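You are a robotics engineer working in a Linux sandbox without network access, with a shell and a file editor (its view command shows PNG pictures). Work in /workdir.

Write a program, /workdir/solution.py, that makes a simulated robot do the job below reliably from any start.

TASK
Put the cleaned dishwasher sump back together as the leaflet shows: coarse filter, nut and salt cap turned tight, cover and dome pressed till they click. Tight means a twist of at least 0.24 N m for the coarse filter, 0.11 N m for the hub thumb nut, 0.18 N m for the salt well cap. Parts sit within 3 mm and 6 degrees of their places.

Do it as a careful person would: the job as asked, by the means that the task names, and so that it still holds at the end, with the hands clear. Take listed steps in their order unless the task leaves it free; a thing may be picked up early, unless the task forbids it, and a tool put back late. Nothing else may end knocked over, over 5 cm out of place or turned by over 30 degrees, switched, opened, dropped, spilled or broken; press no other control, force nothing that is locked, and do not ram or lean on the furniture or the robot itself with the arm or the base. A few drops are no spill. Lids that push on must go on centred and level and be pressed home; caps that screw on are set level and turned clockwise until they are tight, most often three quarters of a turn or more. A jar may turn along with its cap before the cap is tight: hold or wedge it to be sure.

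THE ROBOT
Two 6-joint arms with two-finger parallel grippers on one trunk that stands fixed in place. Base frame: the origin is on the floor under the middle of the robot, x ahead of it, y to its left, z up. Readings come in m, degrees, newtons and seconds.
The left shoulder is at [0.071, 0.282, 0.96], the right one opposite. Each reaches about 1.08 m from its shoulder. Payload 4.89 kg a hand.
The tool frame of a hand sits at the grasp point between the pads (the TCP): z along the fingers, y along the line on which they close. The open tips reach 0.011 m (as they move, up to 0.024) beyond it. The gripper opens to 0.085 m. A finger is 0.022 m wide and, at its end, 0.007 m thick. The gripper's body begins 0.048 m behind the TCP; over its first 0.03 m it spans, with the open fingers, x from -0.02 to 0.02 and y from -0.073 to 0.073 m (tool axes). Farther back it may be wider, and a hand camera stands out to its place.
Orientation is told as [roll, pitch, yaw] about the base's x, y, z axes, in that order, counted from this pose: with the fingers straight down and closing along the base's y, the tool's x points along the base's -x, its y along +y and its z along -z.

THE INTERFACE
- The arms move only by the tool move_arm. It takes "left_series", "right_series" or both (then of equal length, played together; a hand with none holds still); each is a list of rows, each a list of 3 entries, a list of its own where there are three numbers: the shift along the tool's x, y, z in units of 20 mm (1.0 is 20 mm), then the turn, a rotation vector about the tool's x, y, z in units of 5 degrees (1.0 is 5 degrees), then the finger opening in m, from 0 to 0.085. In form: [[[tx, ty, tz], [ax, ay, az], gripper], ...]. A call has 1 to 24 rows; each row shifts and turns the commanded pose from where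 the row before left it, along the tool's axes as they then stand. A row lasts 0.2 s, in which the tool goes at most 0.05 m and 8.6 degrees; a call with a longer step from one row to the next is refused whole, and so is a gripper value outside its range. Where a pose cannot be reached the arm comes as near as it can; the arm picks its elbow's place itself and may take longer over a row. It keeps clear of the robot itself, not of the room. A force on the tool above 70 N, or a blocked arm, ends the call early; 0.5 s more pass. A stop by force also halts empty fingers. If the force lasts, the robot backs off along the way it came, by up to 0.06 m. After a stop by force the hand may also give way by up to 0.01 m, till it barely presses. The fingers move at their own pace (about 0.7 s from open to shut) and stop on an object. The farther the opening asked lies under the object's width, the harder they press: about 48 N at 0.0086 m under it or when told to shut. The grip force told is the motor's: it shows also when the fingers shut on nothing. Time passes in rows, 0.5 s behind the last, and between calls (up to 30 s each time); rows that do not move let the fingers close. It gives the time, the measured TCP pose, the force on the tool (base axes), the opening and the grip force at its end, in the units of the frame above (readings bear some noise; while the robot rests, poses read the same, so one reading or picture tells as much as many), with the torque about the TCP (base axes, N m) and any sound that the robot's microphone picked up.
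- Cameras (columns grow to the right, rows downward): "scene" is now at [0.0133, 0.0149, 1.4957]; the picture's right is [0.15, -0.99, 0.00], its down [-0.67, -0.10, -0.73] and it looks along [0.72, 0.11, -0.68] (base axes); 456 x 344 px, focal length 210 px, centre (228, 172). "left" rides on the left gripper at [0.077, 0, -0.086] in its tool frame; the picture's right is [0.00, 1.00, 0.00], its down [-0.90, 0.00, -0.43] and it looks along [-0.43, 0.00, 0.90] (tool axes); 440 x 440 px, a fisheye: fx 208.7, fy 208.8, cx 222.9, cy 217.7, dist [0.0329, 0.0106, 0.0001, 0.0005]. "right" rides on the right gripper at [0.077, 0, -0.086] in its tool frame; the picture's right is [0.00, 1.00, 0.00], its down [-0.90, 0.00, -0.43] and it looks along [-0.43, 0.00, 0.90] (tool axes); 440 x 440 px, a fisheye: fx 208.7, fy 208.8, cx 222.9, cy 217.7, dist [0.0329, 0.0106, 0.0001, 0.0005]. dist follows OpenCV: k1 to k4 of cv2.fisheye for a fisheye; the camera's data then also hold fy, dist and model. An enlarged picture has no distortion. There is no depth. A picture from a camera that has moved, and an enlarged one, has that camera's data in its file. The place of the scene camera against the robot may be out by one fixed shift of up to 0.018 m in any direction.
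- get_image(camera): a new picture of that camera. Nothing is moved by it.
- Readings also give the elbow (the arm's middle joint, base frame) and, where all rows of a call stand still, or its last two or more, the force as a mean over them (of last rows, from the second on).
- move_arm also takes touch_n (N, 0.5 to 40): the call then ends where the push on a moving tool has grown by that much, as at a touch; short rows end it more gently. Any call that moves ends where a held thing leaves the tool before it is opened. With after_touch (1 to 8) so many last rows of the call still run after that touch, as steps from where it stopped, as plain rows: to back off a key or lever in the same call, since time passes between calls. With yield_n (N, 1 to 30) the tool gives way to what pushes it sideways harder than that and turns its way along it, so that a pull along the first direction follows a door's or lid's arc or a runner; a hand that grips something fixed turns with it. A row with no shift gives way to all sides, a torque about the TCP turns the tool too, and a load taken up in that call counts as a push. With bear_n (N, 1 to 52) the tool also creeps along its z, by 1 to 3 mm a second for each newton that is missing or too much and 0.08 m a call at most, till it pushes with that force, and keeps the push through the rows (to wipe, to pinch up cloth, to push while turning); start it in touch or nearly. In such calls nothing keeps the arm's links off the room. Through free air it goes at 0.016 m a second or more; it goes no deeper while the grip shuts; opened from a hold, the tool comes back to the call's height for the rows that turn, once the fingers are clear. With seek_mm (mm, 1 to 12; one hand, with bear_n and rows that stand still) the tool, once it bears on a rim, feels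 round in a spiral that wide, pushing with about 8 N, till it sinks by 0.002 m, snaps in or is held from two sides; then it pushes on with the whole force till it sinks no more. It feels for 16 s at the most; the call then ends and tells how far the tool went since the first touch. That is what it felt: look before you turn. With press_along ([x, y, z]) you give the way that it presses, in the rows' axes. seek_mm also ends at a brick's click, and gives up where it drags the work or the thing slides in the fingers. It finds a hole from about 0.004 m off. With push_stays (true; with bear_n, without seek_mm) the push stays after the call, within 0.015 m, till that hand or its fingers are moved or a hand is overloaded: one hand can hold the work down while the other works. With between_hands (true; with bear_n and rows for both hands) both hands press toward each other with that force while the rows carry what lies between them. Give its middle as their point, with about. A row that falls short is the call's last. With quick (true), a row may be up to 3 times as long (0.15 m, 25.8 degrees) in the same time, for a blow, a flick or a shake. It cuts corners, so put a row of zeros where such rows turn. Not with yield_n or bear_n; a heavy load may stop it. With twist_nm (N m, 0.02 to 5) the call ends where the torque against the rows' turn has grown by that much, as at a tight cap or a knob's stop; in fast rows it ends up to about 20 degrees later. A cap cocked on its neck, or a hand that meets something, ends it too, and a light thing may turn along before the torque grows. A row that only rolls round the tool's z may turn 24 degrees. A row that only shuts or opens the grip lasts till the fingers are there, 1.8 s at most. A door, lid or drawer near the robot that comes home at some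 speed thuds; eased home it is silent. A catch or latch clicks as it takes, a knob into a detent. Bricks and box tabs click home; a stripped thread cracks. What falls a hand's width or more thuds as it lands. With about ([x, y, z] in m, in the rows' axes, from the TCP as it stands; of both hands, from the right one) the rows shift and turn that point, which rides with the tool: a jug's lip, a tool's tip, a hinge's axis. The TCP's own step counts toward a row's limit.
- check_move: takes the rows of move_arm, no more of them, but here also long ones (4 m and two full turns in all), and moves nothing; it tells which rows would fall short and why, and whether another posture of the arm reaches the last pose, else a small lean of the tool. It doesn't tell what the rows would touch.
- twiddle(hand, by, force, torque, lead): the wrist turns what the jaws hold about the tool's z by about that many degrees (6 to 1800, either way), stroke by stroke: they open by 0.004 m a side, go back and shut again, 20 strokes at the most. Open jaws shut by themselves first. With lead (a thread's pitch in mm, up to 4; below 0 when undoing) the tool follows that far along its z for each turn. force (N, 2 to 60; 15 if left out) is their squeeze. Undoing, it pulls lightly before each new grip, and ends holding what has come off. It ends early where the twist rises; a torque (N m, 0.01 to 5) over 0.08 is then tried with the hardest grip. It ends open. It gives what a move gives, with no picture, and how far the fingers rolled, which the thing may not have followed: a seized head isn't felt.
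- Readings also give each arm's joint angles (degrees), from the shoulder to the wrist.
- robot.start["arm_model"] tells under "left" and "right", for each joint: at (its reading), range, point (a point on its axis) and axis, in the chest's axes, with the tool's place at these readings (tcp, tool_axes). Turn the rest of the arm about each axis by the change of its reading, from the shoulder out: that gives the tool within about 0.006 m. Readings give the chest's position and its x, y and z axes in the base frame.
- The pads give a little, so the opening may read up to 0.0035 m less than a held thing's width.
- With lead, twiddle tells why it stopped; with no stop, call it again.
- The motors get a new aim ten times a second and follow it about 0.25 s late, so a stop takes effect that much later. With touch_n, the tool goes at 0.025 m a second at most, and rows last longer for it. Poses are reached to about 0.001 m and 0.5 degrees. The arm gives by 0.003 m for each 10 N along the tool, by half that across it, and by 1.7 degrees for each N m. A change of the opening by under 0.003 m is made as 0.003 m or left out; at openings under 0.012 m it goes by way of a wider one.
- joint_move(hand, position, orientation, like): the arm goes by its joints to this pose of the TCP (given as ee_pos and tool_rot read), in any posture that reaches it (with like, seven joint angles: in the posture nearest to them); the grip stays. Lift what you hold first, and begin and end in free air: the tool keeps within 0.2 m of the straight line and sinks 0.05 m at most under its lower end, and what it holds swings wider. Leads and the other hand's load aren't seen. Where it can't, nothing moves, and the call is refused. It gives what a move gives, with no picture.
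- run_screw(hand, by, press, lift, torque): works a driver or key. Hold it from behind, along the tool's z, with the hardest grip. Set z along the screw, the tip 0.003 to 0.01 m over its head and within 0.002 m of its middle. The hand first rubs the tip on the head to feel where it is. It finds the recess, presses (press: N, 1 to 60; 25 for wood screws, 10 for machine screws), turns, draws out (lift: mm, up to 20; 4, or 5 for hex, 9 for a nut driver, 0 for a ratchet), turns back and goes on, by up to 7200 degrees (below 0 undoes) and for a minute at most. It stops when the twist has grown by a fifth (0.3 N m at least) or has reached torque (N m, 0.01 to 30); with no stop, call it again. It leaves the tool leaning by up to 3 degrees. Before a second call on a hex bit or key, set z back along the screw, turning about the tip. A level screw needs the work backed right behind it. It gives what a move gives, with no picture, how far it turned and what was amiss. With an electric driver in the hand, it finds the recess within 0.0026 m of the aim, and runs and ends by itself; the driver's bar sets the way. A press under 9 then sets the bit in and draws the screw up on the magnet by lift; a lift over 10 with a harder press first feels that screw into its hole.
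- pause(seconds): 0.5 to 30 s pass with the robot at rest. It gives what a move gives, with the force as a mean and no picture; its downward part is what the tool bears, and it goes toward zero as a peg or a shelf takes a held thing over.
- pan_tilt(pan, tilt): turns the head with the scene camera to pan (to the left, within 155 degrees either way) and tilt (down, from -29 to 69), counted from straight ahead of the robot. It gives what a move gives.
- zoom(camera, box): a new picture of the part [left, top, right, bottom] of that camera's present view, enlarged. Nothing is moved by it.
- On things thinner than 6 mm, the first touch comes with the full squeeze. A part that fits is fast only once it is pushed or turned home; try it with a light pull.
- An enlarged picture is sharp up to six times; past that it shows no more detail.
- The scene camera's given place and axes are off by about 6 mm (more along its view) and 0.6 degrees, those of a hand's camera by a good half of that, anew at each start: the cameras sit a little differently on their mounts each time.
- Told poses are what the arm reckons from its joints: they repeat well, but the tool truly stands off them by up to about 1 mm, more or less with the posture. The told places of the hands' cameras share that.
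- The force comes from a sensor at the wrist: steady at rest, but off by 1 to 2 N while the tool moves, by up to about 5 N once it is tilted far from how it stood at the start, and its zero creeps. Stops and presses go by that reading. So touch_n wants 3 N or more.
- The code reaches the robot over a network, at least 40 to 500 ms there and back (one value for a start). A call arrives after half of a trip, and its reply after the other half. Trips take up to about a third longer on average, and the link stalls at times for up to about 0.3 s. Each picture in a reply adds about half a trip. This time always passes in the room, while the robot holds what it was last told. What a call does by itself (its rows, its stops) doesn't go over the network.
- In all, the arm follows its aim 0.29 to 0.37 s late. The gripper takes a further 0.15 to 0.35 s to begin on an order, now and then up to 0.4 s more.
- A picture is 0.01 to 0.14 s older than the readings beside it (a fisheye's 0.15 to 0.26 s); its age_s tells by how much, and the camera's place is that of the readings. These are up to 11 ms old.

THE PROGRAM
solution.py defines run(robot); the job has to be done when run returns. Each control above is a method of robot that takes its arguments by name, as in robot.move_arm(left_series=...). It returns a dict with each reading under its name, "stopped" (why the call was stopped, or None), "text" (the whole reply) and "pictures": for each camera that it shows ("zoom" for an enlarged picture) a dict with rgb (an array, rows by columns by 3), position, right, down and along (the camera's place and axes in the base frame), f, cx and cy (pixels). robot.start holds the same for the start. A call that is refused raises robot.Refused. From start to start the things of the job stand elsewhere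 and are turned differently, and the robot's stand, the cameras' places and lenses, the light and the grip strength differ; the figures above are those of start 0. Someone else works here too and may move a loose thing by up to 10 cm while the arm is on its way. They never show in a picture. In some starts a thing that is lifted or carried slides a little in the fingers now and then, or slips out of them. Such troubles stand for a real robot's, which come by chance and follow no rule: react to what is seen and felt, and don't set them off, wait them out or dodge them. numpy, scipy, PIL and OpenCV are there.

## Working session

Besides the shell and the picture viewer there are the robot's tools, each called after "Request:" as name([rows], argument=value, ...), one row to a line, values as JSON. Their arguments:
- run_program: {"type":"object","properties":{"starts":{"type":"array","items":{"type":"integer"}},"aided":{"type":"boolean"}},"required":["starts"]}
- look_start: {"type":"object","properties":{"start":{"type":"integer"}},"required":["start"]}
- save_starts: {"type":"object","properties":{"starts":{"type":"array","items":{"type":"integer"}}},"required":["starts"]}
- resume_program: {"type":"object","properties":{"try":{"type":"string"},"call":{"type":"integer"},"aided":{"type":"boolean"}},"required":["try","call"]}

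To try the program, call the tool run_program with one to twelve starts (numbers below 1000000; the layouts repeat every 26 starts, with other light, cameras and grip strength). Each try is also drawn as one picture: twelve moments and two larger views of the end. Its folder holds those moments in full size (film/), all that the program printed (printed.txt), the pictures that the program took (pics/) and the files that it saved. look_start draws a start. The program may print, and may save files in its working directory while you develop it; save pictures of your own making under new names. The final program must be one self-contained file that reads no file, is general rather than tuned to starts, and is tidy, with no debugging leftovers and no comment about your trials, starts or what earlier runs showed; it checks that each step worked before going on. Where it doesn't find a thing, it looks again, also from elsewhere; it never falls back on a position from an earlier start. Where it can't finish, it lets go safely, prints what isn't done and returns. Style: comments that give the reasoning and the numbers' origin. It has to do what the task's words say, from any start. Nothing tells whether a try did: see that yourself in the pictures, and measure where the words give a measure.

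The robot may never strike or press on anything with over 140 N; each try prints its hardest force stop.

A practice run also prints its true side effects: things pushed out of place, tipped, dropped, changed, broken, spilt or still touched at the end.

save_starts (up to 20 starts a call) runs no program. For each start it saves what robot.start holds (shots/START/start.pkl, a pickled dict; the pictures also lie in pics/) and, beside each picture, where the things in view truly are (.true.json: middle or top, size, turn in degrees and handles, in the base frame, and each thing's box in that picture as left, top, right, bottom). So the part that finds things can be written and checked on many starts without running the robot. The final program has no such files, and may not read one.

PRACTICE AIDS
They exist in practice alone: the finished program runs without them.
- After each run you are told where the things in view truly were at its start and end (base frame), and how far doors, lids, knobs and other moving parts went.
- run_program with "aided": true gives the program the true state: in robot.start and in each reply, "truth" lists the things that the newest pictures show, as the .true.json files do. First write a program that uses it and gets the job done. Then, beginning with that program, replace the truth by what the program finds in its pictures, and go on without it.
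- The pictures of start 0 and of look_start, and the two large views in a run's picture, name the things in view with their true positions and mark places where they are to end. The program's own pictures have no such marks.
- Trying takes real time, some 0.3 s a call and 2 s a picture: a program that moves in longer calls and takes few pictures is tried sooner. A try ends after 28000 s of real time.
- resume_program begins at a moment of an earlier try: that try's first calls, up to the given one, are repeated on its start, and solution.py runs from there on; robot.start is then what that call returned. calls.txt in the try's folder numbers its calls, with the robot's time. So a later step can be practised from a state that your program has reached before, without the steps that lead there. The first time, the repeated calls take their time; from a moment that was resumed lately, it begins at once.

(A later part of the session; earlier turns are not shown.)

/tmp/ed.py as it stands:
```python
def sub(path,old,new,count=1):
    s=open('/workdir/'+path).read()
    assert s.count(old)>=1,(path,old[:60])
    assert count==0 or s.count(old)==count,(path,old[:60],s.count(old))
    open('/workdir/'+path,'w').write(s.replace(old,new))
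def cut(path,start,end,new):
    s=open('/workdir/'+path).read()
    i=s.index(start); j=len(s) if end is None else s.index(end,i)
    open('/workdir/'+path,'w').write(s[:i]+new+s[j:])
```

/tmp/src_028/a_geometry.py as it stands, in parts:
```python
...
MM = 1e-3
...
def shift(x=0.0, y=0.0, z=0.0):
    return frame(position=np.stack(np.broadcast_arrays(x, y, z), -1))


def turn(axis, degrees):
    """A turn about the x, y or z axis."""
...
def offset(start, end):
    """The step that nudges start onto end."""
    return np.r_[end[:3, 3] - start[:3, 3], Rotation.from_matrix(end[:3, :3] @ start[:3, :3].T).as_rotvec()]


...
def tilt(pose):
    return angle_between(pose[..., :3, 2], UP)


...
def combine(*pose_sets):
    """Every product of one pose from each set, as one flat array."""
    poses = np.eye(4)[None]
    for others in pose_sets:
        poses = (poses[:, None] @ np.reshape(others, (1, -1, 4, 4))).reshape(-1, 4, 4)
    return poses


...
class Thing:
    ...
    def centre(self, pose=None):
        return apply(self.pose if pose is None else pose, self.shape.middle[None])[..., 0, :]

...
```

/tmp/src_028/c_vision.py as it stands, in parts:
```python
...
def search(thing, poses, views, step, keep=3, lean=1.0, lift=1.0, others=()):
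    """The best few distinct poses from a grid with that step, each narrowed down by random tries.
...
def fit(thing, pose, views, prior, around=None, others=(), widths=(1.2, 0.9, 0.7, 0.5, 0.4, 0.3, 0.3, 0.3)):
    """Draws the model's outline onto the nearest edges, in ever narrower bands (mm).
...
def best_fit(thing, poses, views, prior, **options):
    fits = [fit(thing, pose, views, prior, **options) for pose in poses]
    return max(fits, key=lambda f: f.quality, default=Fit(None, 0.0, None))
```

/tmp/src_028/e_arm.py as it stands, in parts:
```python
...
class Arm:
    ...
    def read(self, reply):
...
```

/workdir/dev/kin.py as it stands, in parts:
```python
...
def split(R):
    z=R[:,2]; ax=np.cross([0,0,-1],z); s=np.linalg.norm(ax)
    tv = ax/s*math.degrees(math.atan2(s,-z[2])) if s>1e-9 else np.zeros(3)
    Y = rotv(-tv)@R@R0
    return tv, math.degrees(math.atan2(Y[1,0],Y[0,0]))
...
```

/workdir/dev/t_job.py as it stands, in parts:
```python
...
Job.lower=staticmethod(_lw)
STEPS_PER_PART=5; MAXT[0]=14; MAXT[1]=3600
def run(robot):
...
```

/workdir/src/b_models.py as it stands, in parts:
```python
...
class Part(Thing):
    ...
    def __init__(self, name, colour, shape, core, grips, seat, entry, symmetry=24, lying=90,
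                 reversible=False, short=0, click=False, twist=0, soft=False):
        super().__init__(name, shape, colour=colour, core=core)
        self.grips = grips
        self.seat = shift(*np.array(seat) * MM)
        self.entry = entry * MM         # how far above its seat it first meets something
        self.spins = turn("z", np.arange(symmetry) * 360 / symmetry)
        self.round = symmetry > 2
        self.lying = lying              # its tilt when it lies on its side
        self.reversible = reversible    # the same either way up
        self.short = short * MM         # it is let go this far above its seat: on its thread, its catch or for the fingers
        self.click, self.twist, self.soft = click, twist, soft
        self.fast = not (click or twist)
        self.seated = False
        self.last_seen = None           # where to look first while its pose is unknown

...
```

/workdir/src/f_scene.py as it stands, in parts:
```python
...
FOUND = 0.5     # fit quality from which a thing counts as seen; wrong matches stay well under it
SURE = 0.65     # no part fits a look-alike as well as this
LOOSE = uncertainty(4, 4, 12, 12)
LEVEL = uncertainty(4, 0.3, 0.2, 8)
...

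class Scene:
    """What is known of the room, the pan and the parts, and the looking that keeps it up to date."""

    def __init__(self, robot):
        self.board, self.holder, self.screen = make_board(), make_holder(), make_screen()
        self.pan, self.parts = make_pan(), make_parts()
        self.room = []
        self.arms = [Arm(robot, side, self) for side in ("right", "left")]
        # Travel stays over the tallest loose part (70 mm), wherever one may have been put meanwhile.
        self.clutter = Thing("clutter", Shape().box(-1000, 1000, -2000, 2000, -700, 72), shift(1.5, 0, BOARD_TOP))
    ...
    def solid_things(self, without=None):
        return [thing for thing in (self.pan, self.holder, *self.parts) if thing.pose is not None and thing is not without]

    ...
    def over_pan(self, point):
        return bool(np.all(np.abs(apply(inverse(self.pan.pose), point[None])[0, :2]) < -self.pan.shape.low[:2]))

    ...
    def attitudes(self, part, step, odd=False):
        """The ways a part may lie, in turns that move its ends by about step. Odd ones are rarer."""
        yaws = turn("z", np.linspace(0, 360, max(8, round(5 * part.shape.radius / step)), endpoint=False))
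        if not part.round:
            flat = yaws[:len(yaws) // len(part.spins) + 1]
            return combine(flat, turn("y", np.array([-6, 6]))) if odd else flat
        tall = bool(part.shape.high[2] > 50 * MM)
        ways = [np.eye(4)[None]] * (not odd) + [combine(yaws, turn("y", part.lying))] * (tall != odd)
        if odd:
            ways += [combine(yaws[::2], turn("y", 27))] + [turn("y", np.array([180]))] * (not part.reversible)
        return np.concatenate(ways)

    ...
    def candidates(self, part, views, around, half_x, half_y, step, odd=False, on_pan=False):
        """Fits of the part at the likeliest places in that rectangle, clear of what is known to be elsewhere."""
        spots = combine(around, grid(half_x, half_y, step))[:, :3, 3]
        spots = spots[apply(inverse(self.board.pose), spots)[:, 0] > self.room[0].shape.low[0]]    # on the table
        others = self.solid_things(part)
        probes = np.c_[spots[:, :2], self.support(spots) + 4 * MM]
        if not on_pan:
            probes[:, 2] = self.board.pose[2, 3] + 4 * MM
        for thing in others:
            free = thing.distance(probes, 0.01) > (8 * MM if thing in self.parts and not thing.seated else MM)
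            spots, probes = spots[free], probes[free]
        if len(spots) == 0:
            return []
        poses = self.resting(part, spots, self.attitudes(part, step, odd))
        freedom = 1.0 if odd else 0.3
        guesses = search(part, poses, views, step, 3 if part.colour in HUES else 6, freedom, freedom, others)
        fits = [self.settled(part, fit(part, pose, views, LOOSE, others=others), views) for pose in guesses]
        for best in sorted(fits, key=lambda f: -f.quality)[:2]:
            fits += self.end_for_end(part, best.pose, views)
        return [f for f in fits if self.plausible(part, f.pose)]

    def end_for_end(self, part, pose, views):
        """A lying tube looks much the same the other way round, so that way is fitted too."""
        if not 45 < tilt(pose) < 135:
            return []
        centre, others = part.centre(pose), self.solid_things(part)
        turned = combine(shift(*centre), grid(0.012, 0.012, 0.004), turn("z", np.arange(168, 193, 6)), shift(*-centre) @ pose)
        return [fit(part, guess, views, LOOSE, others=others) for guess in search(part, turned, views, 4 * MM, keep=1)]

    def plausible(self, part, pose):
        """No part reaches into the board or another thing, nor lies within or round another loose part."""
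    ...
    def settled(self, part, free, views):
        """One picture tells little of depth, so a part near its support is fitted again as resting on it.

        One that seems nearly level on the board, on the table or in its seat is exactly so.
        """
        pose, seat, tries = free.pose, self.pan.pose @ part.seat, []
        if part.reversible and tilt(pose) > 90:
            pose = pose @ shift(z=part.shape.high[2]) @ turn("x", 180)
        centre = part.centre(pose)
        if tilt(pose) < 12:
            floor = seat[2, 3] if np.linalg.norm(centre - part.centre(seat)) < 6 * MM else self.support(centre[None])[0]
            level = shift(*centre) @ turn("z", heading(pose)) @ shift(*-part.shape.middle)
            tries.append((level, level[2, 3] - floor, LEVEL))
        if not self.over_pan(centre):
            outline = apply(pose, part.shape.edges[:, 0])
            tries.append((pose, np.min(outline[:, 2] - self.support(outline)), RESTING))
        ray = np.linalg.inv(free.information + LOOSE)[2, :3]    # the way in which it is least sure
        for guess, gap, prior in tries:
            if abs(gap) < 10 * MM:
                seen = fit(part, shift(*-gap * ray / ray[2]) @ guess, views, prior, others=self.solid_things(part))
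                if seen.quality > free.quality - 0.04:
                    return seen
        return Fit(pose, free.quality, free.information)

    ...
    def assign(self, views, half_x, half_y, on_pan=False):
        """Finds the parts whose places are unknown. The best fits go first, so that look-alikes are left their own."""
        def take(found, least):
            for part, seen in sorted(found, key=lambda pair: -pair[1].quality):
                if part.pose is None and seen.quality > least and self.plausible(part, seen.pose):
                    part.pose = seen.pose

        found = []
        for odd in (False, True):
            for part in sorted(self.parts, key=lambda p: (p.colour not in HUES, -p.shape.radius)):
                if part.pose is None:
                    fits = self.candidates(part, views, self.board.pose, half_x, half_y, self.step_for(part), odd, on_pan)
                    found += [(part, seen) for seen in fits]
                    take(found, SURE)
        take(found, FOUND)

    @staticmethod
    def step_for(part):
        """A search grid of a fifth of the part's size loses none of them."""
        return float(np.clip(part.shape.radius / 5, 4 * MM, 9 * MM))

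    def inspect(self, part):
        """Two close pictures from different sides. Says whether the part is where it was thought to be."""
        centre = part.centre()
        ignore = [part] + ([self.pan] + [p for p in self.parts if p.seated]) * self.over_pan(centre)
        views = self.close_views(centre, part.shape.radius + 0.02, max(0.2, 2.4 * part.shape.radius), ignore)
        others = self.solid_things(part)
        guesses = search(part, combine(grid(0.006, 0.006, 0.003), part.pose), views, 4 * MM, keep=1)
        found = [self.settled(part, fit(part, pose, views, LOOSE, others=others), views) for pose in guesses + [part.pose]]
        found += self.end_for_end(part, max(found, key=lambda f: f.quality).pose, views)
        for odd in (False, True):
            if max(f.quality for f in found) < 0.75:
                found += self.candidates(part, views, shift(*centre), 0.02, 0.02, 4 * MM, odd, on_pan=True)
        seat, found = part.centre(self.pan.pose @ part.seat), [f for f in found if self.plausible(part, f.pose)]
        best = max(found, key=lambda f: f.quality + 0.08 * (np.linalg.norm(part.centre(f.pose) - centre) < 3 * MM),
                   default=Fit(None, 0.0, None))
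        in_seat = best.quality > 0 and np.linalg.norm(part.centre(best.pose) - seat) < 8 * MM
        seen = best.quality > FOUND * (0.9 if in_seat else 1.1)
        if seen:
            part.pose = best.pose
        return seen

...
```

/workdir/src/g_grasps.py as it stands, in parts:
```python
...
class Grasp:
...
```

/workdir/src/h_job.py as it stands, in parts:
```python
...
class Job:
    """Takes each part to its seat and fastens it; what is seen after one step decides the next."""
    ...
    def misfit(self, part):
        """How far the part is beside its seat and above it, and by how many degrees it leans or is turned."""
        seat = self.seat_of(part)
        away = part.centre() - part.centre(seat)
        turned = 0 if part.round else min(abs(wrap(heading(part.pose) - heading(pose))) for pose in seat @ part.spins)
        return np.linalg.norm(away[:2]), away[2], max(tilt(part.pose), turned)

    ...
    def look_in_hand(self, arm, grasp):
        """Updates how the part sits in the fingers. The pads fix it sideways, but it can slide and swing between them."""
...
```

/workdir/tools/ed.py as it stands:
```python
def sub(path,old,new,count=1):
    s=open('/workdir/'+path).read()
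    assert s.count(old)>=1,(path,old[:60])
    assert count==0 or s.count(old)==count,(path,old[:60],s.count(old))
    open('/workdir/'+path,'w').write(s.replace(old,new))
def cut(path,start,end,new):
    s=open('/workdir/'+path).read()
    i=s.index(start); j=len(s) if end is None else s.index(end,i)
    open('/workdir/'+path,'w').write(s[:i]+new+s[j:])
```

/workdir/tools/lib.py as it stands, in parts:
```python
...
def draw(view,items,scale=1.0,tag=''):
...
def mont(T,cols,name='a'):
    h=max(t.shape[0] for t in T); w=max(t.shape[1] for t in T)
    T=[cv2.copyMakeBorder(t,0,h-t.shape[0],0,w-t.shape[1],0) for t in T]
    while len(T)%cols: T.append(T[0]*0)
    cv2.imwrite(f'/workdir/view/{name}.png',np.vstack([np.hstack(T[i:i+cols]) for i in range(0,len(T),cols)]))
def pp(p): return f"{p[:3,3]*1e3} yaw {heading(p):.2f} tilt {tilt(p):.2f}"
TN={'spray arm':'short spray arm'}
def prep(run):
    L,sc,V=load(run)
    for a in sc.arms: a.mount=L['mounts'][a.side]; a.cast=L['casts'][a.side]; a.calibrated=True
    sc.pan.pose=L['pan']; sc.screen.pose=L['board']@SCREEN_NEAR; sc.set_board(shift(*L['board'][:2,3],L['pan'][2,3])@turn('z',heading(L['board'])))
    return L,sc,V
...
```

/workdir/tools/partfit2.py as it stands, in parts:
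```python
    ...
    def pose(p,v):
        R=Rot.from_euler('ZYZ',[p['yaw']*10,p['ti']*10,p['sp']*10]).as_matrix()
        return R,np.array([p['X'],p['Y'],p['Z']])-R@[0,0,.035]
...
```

View /workdir/view/a.png

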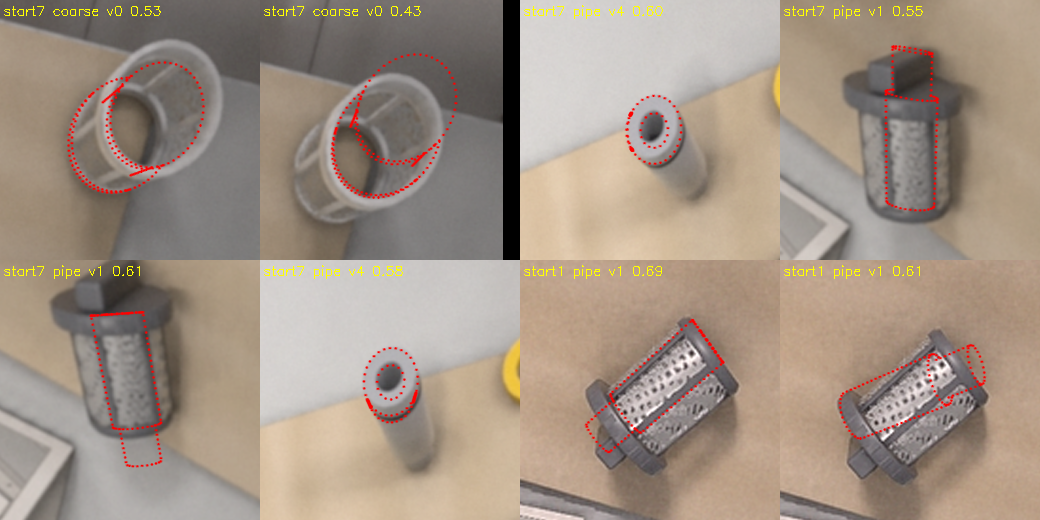

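```bash
cd /workdir && cat > /tmp/ed3.py <<'EOF'
exec(open('/workdir/tools/ed.py').read())
S='src/f_scene.py'
sub(S,'''        for best in sorted(fits, key=lambda f: -f.quality)[:2]:
            fits += self.end_for_end(part, best.pose, views)
        return [f for f in fits if self.plausible(part, f.pose)]
''','''        fits, places = [f for f in fits if self.plausible(part, f.pose)], []
        # A wide grid finds the place, but may miss the way the part lies there.
        for place in part.centre(np.reshape(guesses, (-1, 4, 4))) if step > FINE_STEP else ():
            if all(f.quality < SURE for f in fits) and all(np.linalg.norm(place - old) > 0.02 for old in places):
                places.append(place)
                fits += self.candidates(part, views, shift(*place), 0.016, 0.016, FINE_STEP, odd, on_pan)
        return fits
''')
sub(S,"LOOSE = uncertainty","FINE_STEP = 4 * MM\nLOOSE = uncertainty")
sub(S,"np.clip(part.shape.radius / 5, 4 * MM, 9 * MM)","np.clip(part.shape.radius / 5, FINE_STEP, 9 * MM)")
sub(S,"return [fit(part, guess, views, LOOSE, others=others) for guess in search(part, turned, views, 4 * MM, keep=1)]","return [fit(part, guess, views, LOOSE, others=others) for guess in search(part, turned, views, FINE_STEP, keep=1)]")
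sub(S,"part.pose), views, 4 * MM, keep=1)","part.pose), views, FINE_STEP, keep=1)")
sub(S,"0.02, 0.02, 4 * MM, odd, on_pan=True)","0.02, 0.02, FINE_STEP, odd, on_pan=True)")
sub(S,'''        def take(found, least):
            for part, seen in sorted(found, key=lambda pair: -pair[1].quality):
                if part.pose is None and seen.quality > least and self.plausible(part, seen.pose):
                    part.pose = seen.pose
''','''        def merit(part, seen):
            usual = tilt(seen.pose) < 2 or (part.tall and abs(tilt(seen.pose) - part.lying) < 4)
            return seen.quality - 0.07 * (not usual)

        def take(found, least):
            for part, seen in sorted(found, key=lambda pair: -merit(*pair)):
                if part.pose is None and merit(part, seen) > least and self.plausible(part, seen.pose):
                    part.pose = seen.pose
''')
sub(S,"        take(found, FOUND)\n","        take(found, 0.9 * FOUND)\n")
sub(S,'''        tall = bool(part.shape.high[2] > 50 * MM)
        ways = [np.eye(4)[None]] * (not odd) + [combine(yaws, turn("y", part.lying))] * (tall != odd)
''','''        ways = [np.eye(4)[None]] * (not odd) + [combine(yaws, turn("y", part.lying))] * (part.tall != odd)
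''')
sub('src/b_models.py',"        self.round = symmetry > 2\n","        self.round = symmetry > 2\n        self.tall = bool(shape.high[2] > 50 * MM)   # as likely to lie as to stand\n")
EOF
python /tmp/ed3.py && ./mk t_job && (python tools/smoke.py 025_start7 025_start5 025_start8 025_start9 028_start4 028_start10  > /tmp/s1.txt 2>&1 &) ; cd /workdir; timeout 570 python tools/smoke.py  027_start7 027_start1 027_start3 027_start10 027_start11 027_start12 028_start1 > /tmp/s2.txt 2>&1; cat /tmp/s1.txt /tmp/s2.txt
```

```text
025_start7 148 holder cover t0 e4 0.53 b0.48 | sieve t0 e1 0.54 b0.36 | fine t0 e2 0.65 b0.54 | coarse t83 e2 0.74/flip0.00 b0.41 | pipe t0 e2 0.57 b0.57 | seal t0 e2 0.58 b0.45 | dome t0 e1 0.78 b0.50 | ring t0 e3 0.53 b0.00 | nut t0 e1 0.53 b0.00
025_start5 112 holder cover t0 e9 0.69 b0.42 | fine t0 e1 0.65 b0.42 | coarse t83 e1 0.71/flip0.00 b0.34 | pipe t0 e1 0.64 b0.64 | seal t0 e1 0.64 b0.30 | arm t0 e1 0.64 b0.40
025_start8 61 holder sieve t0 e1 0.79 b0.51 | fine t0 e1 0.65 b0.48 | coarse t83 e1 0.73/flip0.52 b0.53 | pipe t0 e1 0.74 b0.46 | arm t0 e1 0.76 b0.52
025_start9 47 holder coarse t83 e1 0.74/flip0.47 b0.48 | pipe t0 e1 0.70 b0.45 | dome t0 e2 0.70 b0.57 | arm t0 e1 0.71 b0.51
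028_start4 66 holder coarse t90 e2 0.72/flip0.46 b0.52 | dome t0 e2 0.64 b0.54 | arm t0 e3 0.71 b0.47
027_start7 103 holder cover t0 e2 0.73 b0.52 | fine t0 e2 0.63 b0.40 | coarse t83 e1 0.73/flip0.00 b0.41 | pipe t0 e2 0.60 b0.62 | seal t0 e2 0.73 b0.48 | dome t0 e3 0.78 b0.51 | nut t0 e2 0.62 b0.00
027_start1 56 holder coarse t83 e3 0.80/flip0.50 b0.56 | pipe t0 e6 0.82 b0.65 | arm t0 e2 0.78 b0.54
027_start3 76 holder valve t0 e3 0.59 b0.00 | cover t0 e4 0.67 b0.64 | coarse t83 e3 0.63/flip0.44 b0.57 | pipe t0 e2 0.70 b0.59 | seal t0 e1 0.74 b0.47 | dome t0 e2 0.72 b0.55
027_start10 57 holder cover t0 e4 0.72 b0.52 | fine t90 e3 0.53/flip0.00 b0.59 | coarse t83 e2 0.72/flip0.00 b0.50 | pipe t0 e3 0.72 b0.46 | dome t0 e3 0.66 b0.56
027_start11 60 holder valve t0 e6 0.80 b0.00 | cover t20 e12 0.66 b0.45 | coarse t83 e4 0.77/flip0.00 b0.36 | dome t0 e2 0.73 b0.57 | arm t0 e2 0.81 b0.48
027_start12 50 holder coarse t83 e2 0.72/flip0.35 b0.35 | nut t27 e1 0.62 b0.00
028_start1 70 holder cover t0 e6 0.72 b0.36 | sieve t0 e3 0.80 b0.52 | coarse t83 e4 0.77/flip0.51 b0.53 | pipe t0 e8 0.78 b0.67 | dome t0 e3 0.67 b0.50
```

```bash
cd /workdir && sed -i 's/^STEPS_PER_PART=5; MAXT\[0\]=14; MAXT\[1\]=3600/STEPS_PER_PART=7; MAXT[0]=14; MAXT[1]=3900; CAP[:]=[2900,1900,3900]/' dev/t_job.py && ./mk t_job && cat > tools/smoke2.py <<'EOF'
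# offline check of look_in_hand and inspect on logged views
exec(open('/workdir/tools/lib.py').read())
for run in sys.argv[1:]:
    L,sc,V=prep(run); P={p.name:p for p in sc.parts}; job=Job.__new__(Job); job.scene=sc; last=None
    for i,v in enumerate(V):
        d=v.d; tag=d['tag']
        if ':' not in tag or tag.split(':')[1] not in P: continue
        p=P[tag.split(':')[1]]; sc.pan.pose=d['pan']
        for q in sc.parts: q.pose,q.seated=d['parts'][q.name]
        tr=d['truth'].get(TN.get(p.name,p.name))
        if tag.startswith('look_in_hand') and not p.round:
            a=v.arm; a.pose,a.in_hand,a.held=d['pose'],d['in_hand'],p; a.zoom=lambda *x,**k:v
            job.look_in_hand(a,Grasp(None,d['gap'],0)); o=offset(d['in_hand'],a.in_hand)
            print(run,i,tag,o[:3]*1e3,np.degrees(o[3:]),'err',(p.centre()-tr['centre'])*1e3); a.held=None
        if tag.startswith('inspect') and V[i-1].d['tag']==tag and last!=i-1 and p.pose is not None:
            last=i; sc.close_views=lambda *x,**k:[V[i-1],v]; r=sc.inspect(p)
            print(run,i,tag,r,round(tilt(p.pose),1),tr['tilt'],'err',(p.centre()-tr['centre'])*1e3,np.array(job.misfit(p))*[1e3,1e3,1] if sc.over_pan(p.centre()) else '')
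EOF
python tools/smoke2.py 028_start1 028_start3 2>&1 | cut -c1-170
```

```text
028_start1 25 inspect:salt seal True 0.2 0 err [-1.27 -2.15  1.58] 
028_start1 34 inspect:salt seal True 13.9 13 err [ 0.57 -0.09  1.82] 
028_start1 43 inspect:salt seal True 0.1 0 err [ 0.3  -0.14  1.13] 
028_start1 52 inspect:salt seal True 11.6 11 err [ 0.68 -0.6   1.63] [54.28  4.94 11.56]
028_start1 58 inspect:bearing ring True 0.0 0 err [ 0.96 -0.63  1.28] 
028_start1 64 inspect:bearing ring True 0.1 0 err [ 0.84 -0.6   2.05] [0.47 0.21 0.05]
028_start1 66 inspect:spray arm True 0.1 0 err [ 0.55 -0.77  1.77] 
028_start1 70 look_in_hand:spray arm [ 0.63  0.07 -0.81] [-1.62 -0.34 -4.45] err [1.34 0.51 1.9 ]
028_start1 71 look_in_hand:spray arm [ 0.44  0.16 -0.34] [-0.48  0.24  0.04] err [0.65 0.61 4.54]
028_start1 73 inspect:spray arm True 6.7 0 err [ 1.08 -0.19  2.6 ] [1.7  1.22 6.72]
028_start1 79 inspect:spray arm True 0.1 0 err [ 0.9  -0.62  1.47] [ 0.96  0.09 12.25]
028_start1 83 look_in_hand:spray arm [ 0.02 -0.07 -0.86] [-1.38 -0.18 -9.09] err [ 0.5  -0.31  2.55]
028_start1 84 look_in_hand:spray arm [-0.33  0.21 -0.17] [ 0.03  0.41 -0.11] err [ 2.41 -2.06  1.18]
028_start1 86 inspect:spray arm True 6.4 0 err [ 1.3  -0.04  2.6 ] [0.76 1.22 6.4 ]
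028_start1 90 look_in_hand:spray arm [-0.43  0.13 -0.17] [-0.9   0.28 -8.07] err [ 1.51 -0.6   3.03]
028_start1 91 look_in_hand:spray arm [-0.06  0.21  0.26] [ 0.29  0.03 -0.06] err [0.92 0.95 4.14]
028_start1 93 inspect:hub thumb nut True 0.0 0 err [ 0.46 -1.16  1.43] 
028_start1 99 inspect:hub thumb nut True 1.0 0 err [ 1.11 -0.67  0.9 ] [ 0.42 12.21  1.02]
028_start1 101 inspect:hub thumb nut True 0.0 0 err [ 0.97 -0.62  0.95] [0.35 0.27 0.04]
028_start3 23 inspect:salt seal True 0.2 0 err [-1.26 -1.89  0.35] 
028_start3 29 inspect:salt seal True 6.7 2 err [ 1.06 -2.2  -2.59] [ 1.31 12.13  6.73]
028_start3 31 inspect:salt seal True 0.1 0 err [-0.34 -1.91  0.61] [0.84 0.34 0.12]
028_start3 33 inspect:bearing ring True 0.0 0 err [ 0.26 -1.73  0.34] 
028_start3 39 inspect:bearing ring True 0.0 0 err [ 0.2  -2.68  0.73] [0.4  0.31 0.04]
028_start3 41 inspect:spray arm True 0.0 0 err [-0.76 -2.17  0.28] 
028_start3 45 look_in_hand:spray arm [-0.47 -0.48 -0.28] [-1.17  0.02 -9.82] err [ 0.9  -2.29  0.32]
028_start3 46 look_in_hand:spray arm [ 0.15  0.31 -0.11] [-0.03  0.1  -0.24] err [ 1.11 -5.49 -1.49]
028_start3 48 inspect:spray arm True 0.3 0 err [-1.1  -2.81  0.21] [0.34 0.24 3.18]
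028_start3 50 inspect:hub thumb nut True 0.0 0 err [-1.11 -1.79  0.39] 
028_start3 56 inspect:hub thumb nut True 0.0 0 err [-0.37 -2.73  0.99] [ 0.52 13.71  0.02]
028_start3 58 inspect:hub thumb nut True 0.0 0 err [ 0.32 -2.19 -0.43] [0.86 0.3  0.01]
```

```bash
cd /workdir && cat > /tmp/d5.py <<'EOF'
exec(open('/workdir/tools/lib.py').read())
L,sc,V=prep('028_start1'); P={p.name:p for p in sc.parts}; p=P['spray arm']; d=V[73].d; sc.pan.pose=d['pan']
for q in sc.parts: q.pose,q.seated=d['parts'][q.name]
vs=V[72:74]; sc.close_views=lambda *x,**k:vs; seat=sc.pan.pose@p.seat; sc.inspect(p); free=fit(p,p.pose,vs,LOOSE,others=sc.solid_things(p))
lev=best_fit(p,combine(seat,turn('z',np.arange(-4,4.1,0.5))),vs,LEVEL,others=sc.solid_things(p))
print(free.quality,pp(free.pose),lev.quality,pp(lev.pose),d['truth']['short spray arm'])
mont([draw(v,[(p,f.pose)],1.2) for v in vs for f in (free,lev)],2)
EOF
python /tmp/d5.py
```

```text
0.7163898514107518 [882.77  28.59 850.27] yaw 90.81 tilt 6.29 0.6919938246525494 [881.7   28.8  849.26] yaw -87.72 tilt 0.09 {'name': 'short spray arm', 'centre': [0.881, 0.029, 0.855], 'size': [0.224, 0.04, 0.016], 'yaw': -88.0, 'tilt': 0, 'foot_top_z': [0.847, 0.863]}
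```

View /workdir/view/a.png

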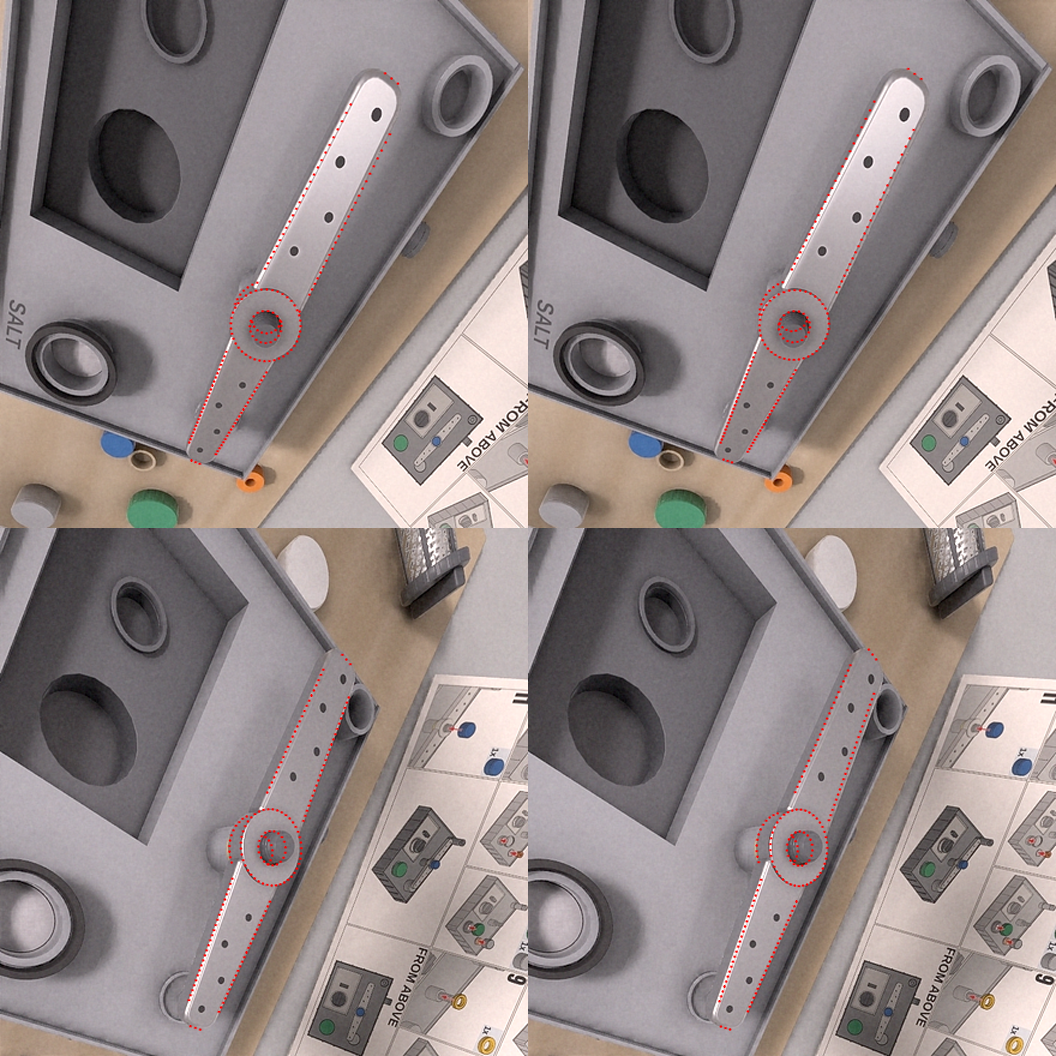

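```bash
cd /workdir && cat > /tmp/ed4.py <<'EOF'
exec(open('/workdir/tools/ed.py').read())
S='src/f_scene.py'
sub(S,'''                seen = fit(part, shift(*-gap * ray / ray[2]) @ guess, views, prior, others=self.solid_things(part))
''','''                guesses = shift(*-gap * ray / ray[2]) @ guess @ turn("z", np.zeros(1) if part.round else np.arange(-2, 3))
                seen = best_fit(part, guesses, views, prior, others=self.solid_things(part))
''')
sub(S,'''        def merit(part, seen):
            usual = tilt(seen.pose) < 2 or (part.tall and abs(tilt(seen.pose) - part.lying) < 4)
            return seen.quality - 0.07 * (not usual)

''','')
sub(S,'''class Scene:
''','''def merit(part, seen):
    """Parts mostly stand or lie flat; a leaning pose has more freedom to match by chance."""
    usual = tilt(seen.pose) < 1.5 or (part.tall and abs(tilt(seen.pose) - part.lying) < 4)
    return seen.quality - 0.07 * (not usual)


class Scene:
''')
sub(S,"key=lambda f: f.quality + 0.08 *","key=lambda f: merit(part, f) + 0.06 *")
EOF
python /tmp/ed4.py && ./mk t_job && python tools/smoke2.py 028_start1 027_start3 2>&1 | grep inspect | cut -c1-130
```

```text
028_start1 25 inspect:salt seal True 0.2 0 err [-1.27 -2.15  1.58] 
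028_start1 34 inspect:salt seal True 13.9 13 err [ 0.57 -0.09  1.82] 
028_start1 43 inspect:salt seal True 0.1 0 err [ 0.3  -0.14  1.13] 
028_start1 52 inspect:salt seal True 11.6 11 err [ 0.68 -0.6   1.63] [54.28  4.94 11.56]
028_start1 58 inspect:bearing ring True 0.0 0 err [ 0.96 -0.63  1.28] 
028_start1 64 inspect:bearing ring True 0.1 0 err [ 0.84 -0.6   2.05] [0.47 0.21 0.05]
028_start1 66 inspect:spray arm True 0.1 0 err [ 0.58 -0.77  1.77] 
028_start1 73 inspect:spray arm True 0.1 0 err [ 0.73 -0.19  1.75] [1.38 0.36 2.53]
028_start1 79 inspect:spray arm True 0.1 0 err [ 0.9  -0.62  1.47] [ 0.96  0.09 12.25]
028_start1 86 inspect:spray arm True 0.1 0 err [ 0.67 -0.09  1.97] [0.14 0.58 4.53]
028_start1 93 inspect:hub thumb nut True 0.0 0 err [ 0.46 -1.16  1.43] 
028_start1 99 inspect:hub thumb nut True 1.0 0 err [ 1.11 -0.67  0.9 ] [ 0.42 12.21  1.02]
028_start1 101 inspect:hub thumb nut True 0.0 0 err [ 0.97 -0.62  0.95] [0.35 0.27 0.04]
027_start3 23 inspect:check valve True 0.0 0 err [-0.3  -2.19  1.56] 
027_start3 29 inspect:check valve True 0.0 0 err [-0.07 -1.3   1.2 ] [1.57 0.06 0.02]
027_start3 31 inspect:pump cover True 0.1 0 err [ 0.48 -1.68  0.57] 
027_start3 36 inspect:pump cover True 0.0 0 err [ 0.89 -1.25 -0.23] [1.83 0.18 0.03]
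027_start3 39 inspect:pump cover True 0.1 0 err [ 0.33 -1.59  0.62] [1.52 0.03 0.11]
027_start3 41 inspect:sump sieve True 0.3 0 err [ 0.26 -1.04  0.54] 
027_start3 47 inspect:sump sieve True 0.1 0 err [-0.13 -2.43  0.31] [ 0.72 -0.32  0.11]
027_start3 49 inspect:fine filter True 0.1 0 err [-0.48 -2.66  1.02] 
027_start3 55 inspect:fine filter True 0.1 0 err [ 0.11 -1.26  0.88] [0.52 0.19 0.11]
027_start3 57 inspect:coarse filter True 82.8 83 err [ 0.04 -1.42 -0.65] 
027_start3 63 inspect:coarse filter True 82.9 83 err [-0.49 -2.78  0.5 ] 
027_start3 69 inspect:coarse filter True 0.8 0 err [-0.19 -1.86  0.97] [1.3  3.38 0.79]
027_start3 73 inspect:coarse filter True 0.1 0 err [-0.99 -1.73  0.99] [1.8  0.4  0.06]
027_start3 75 inspect:feed pipe True 0.1 0 err [-0.54 -2.15  0.33] 
027_start3 80 inspect:feed pipe True 0.1 0 err [ 0.07 -1.57  0.19] [ 2.87 -0.45  0.09]
027_start3 86 inspect:feed pipe True 0.0 0 err [-0.42 -2.03  0.68] [2.59 0.04 0.03]
027_start3 88 inspect:salt seal True 0.1 0 err [-0.6  -2.16  0.2 ] 
027_start3 96 inspect:salt seal True 17.8 18 err [ 0.52 -0.79  0.8 ] 
027_start3 103 inspect:salt seal True 15.6 17 err [-0.43 -1.06  0.52] 
027_start3 110 inspect:salt seal True 14.4 16 err [-0.76 -0.93  0.51] 
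027_start3 118 inspect:salt seal True 13.9 15 err [ 0.2  -0.46  0.69] 
027_start3 121 inspect:float True 0.0 0 err [-0.01 -1.01  0.16] 
027_start3 127 inspect:float True 0.0 0 err [ 0.19 -1.59  0.17] [ 0.95 -0.22  0.02]
027_start3 129 inspect:salt well cap True 2.2 0 err [-0.52 -1.15  2.1 ] 
027_start3 135 inspect:salt well cap True 2.3 0 err [ 0.07 -0.64  1.6 ] [2.05 6.56 2.29]
027_start3 139 inspect:salt well cap True 0.1 0 err [ 0.76 -0.15  1.3 ] [0.85 0.26 0.1 ]
027_start3 141 inspect:float dome True 0.1 0 err [-0.   -1.32  1.26] 
027_start3 147 inspect:float dome True 0.0 0 err [ 0.25 -1.71 -0.29] [1.35 0.52 0.04]
027_start3 151 inspect:float dome True 0.1 0 err [-0.   -0.7   0.13] [ 2.42 -0.06  0.05]
027_start3 153 inspect:bearing ring True 0.0 0 err [-0.18 -1.83  0.45] 
027_start3 159 inspect:bearing ring True 0.0 0 err [-0.72 -1.96  0.79] [2.37 0.1  0.01]
027_start3 170 inspect:bearing ring True 0.0 0 err [-0.47 -2.11  0.81] [2.65 0.12 0.01]
027_start3 172 inspect:bearing ring True 0.0 0 err [-0.68 -1.96  0.7 ] [2.41 0.01 0.02]
027_start3 174 inspect:bearing ring True 0.0 0 err [-0.67 -1.97  0.67] [ 2.42 -0.02  0.02]
027_start3 176 inspect:spray arm True 0.1 0 err [-1.16 -2.21  1.05] 
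027_start3 183 inspect:spray arm True 0.0 0 err [-1.   -1.72  0.8 ] 
027_start3 190 inspect:spray arm True 0.1 0 err [-1.01 -2.38  0.81] 
027_start3 197 inspect:spray arm True 0.1 0 err [-0.72 -2.01  0.69] 
027_start3 204 inspect:spray arm True 0.1 0 err [-0.91 -2.44  0.86] 
027_start3 210 inspect:hub thumb nut True 0.0 0 err [-0.88 -2.28  0.91] 
027_start3 216 inspect:hub thumb nut True 0.0 0 err [-0.34 -2.79  1.02] [ 1.46 13.48  0.01]
027_start3 221 inspect:hub thumb nut True 0.0 0 err [-0.42 -2.59  1.42] [ 1.91 13.88  0.01]
```

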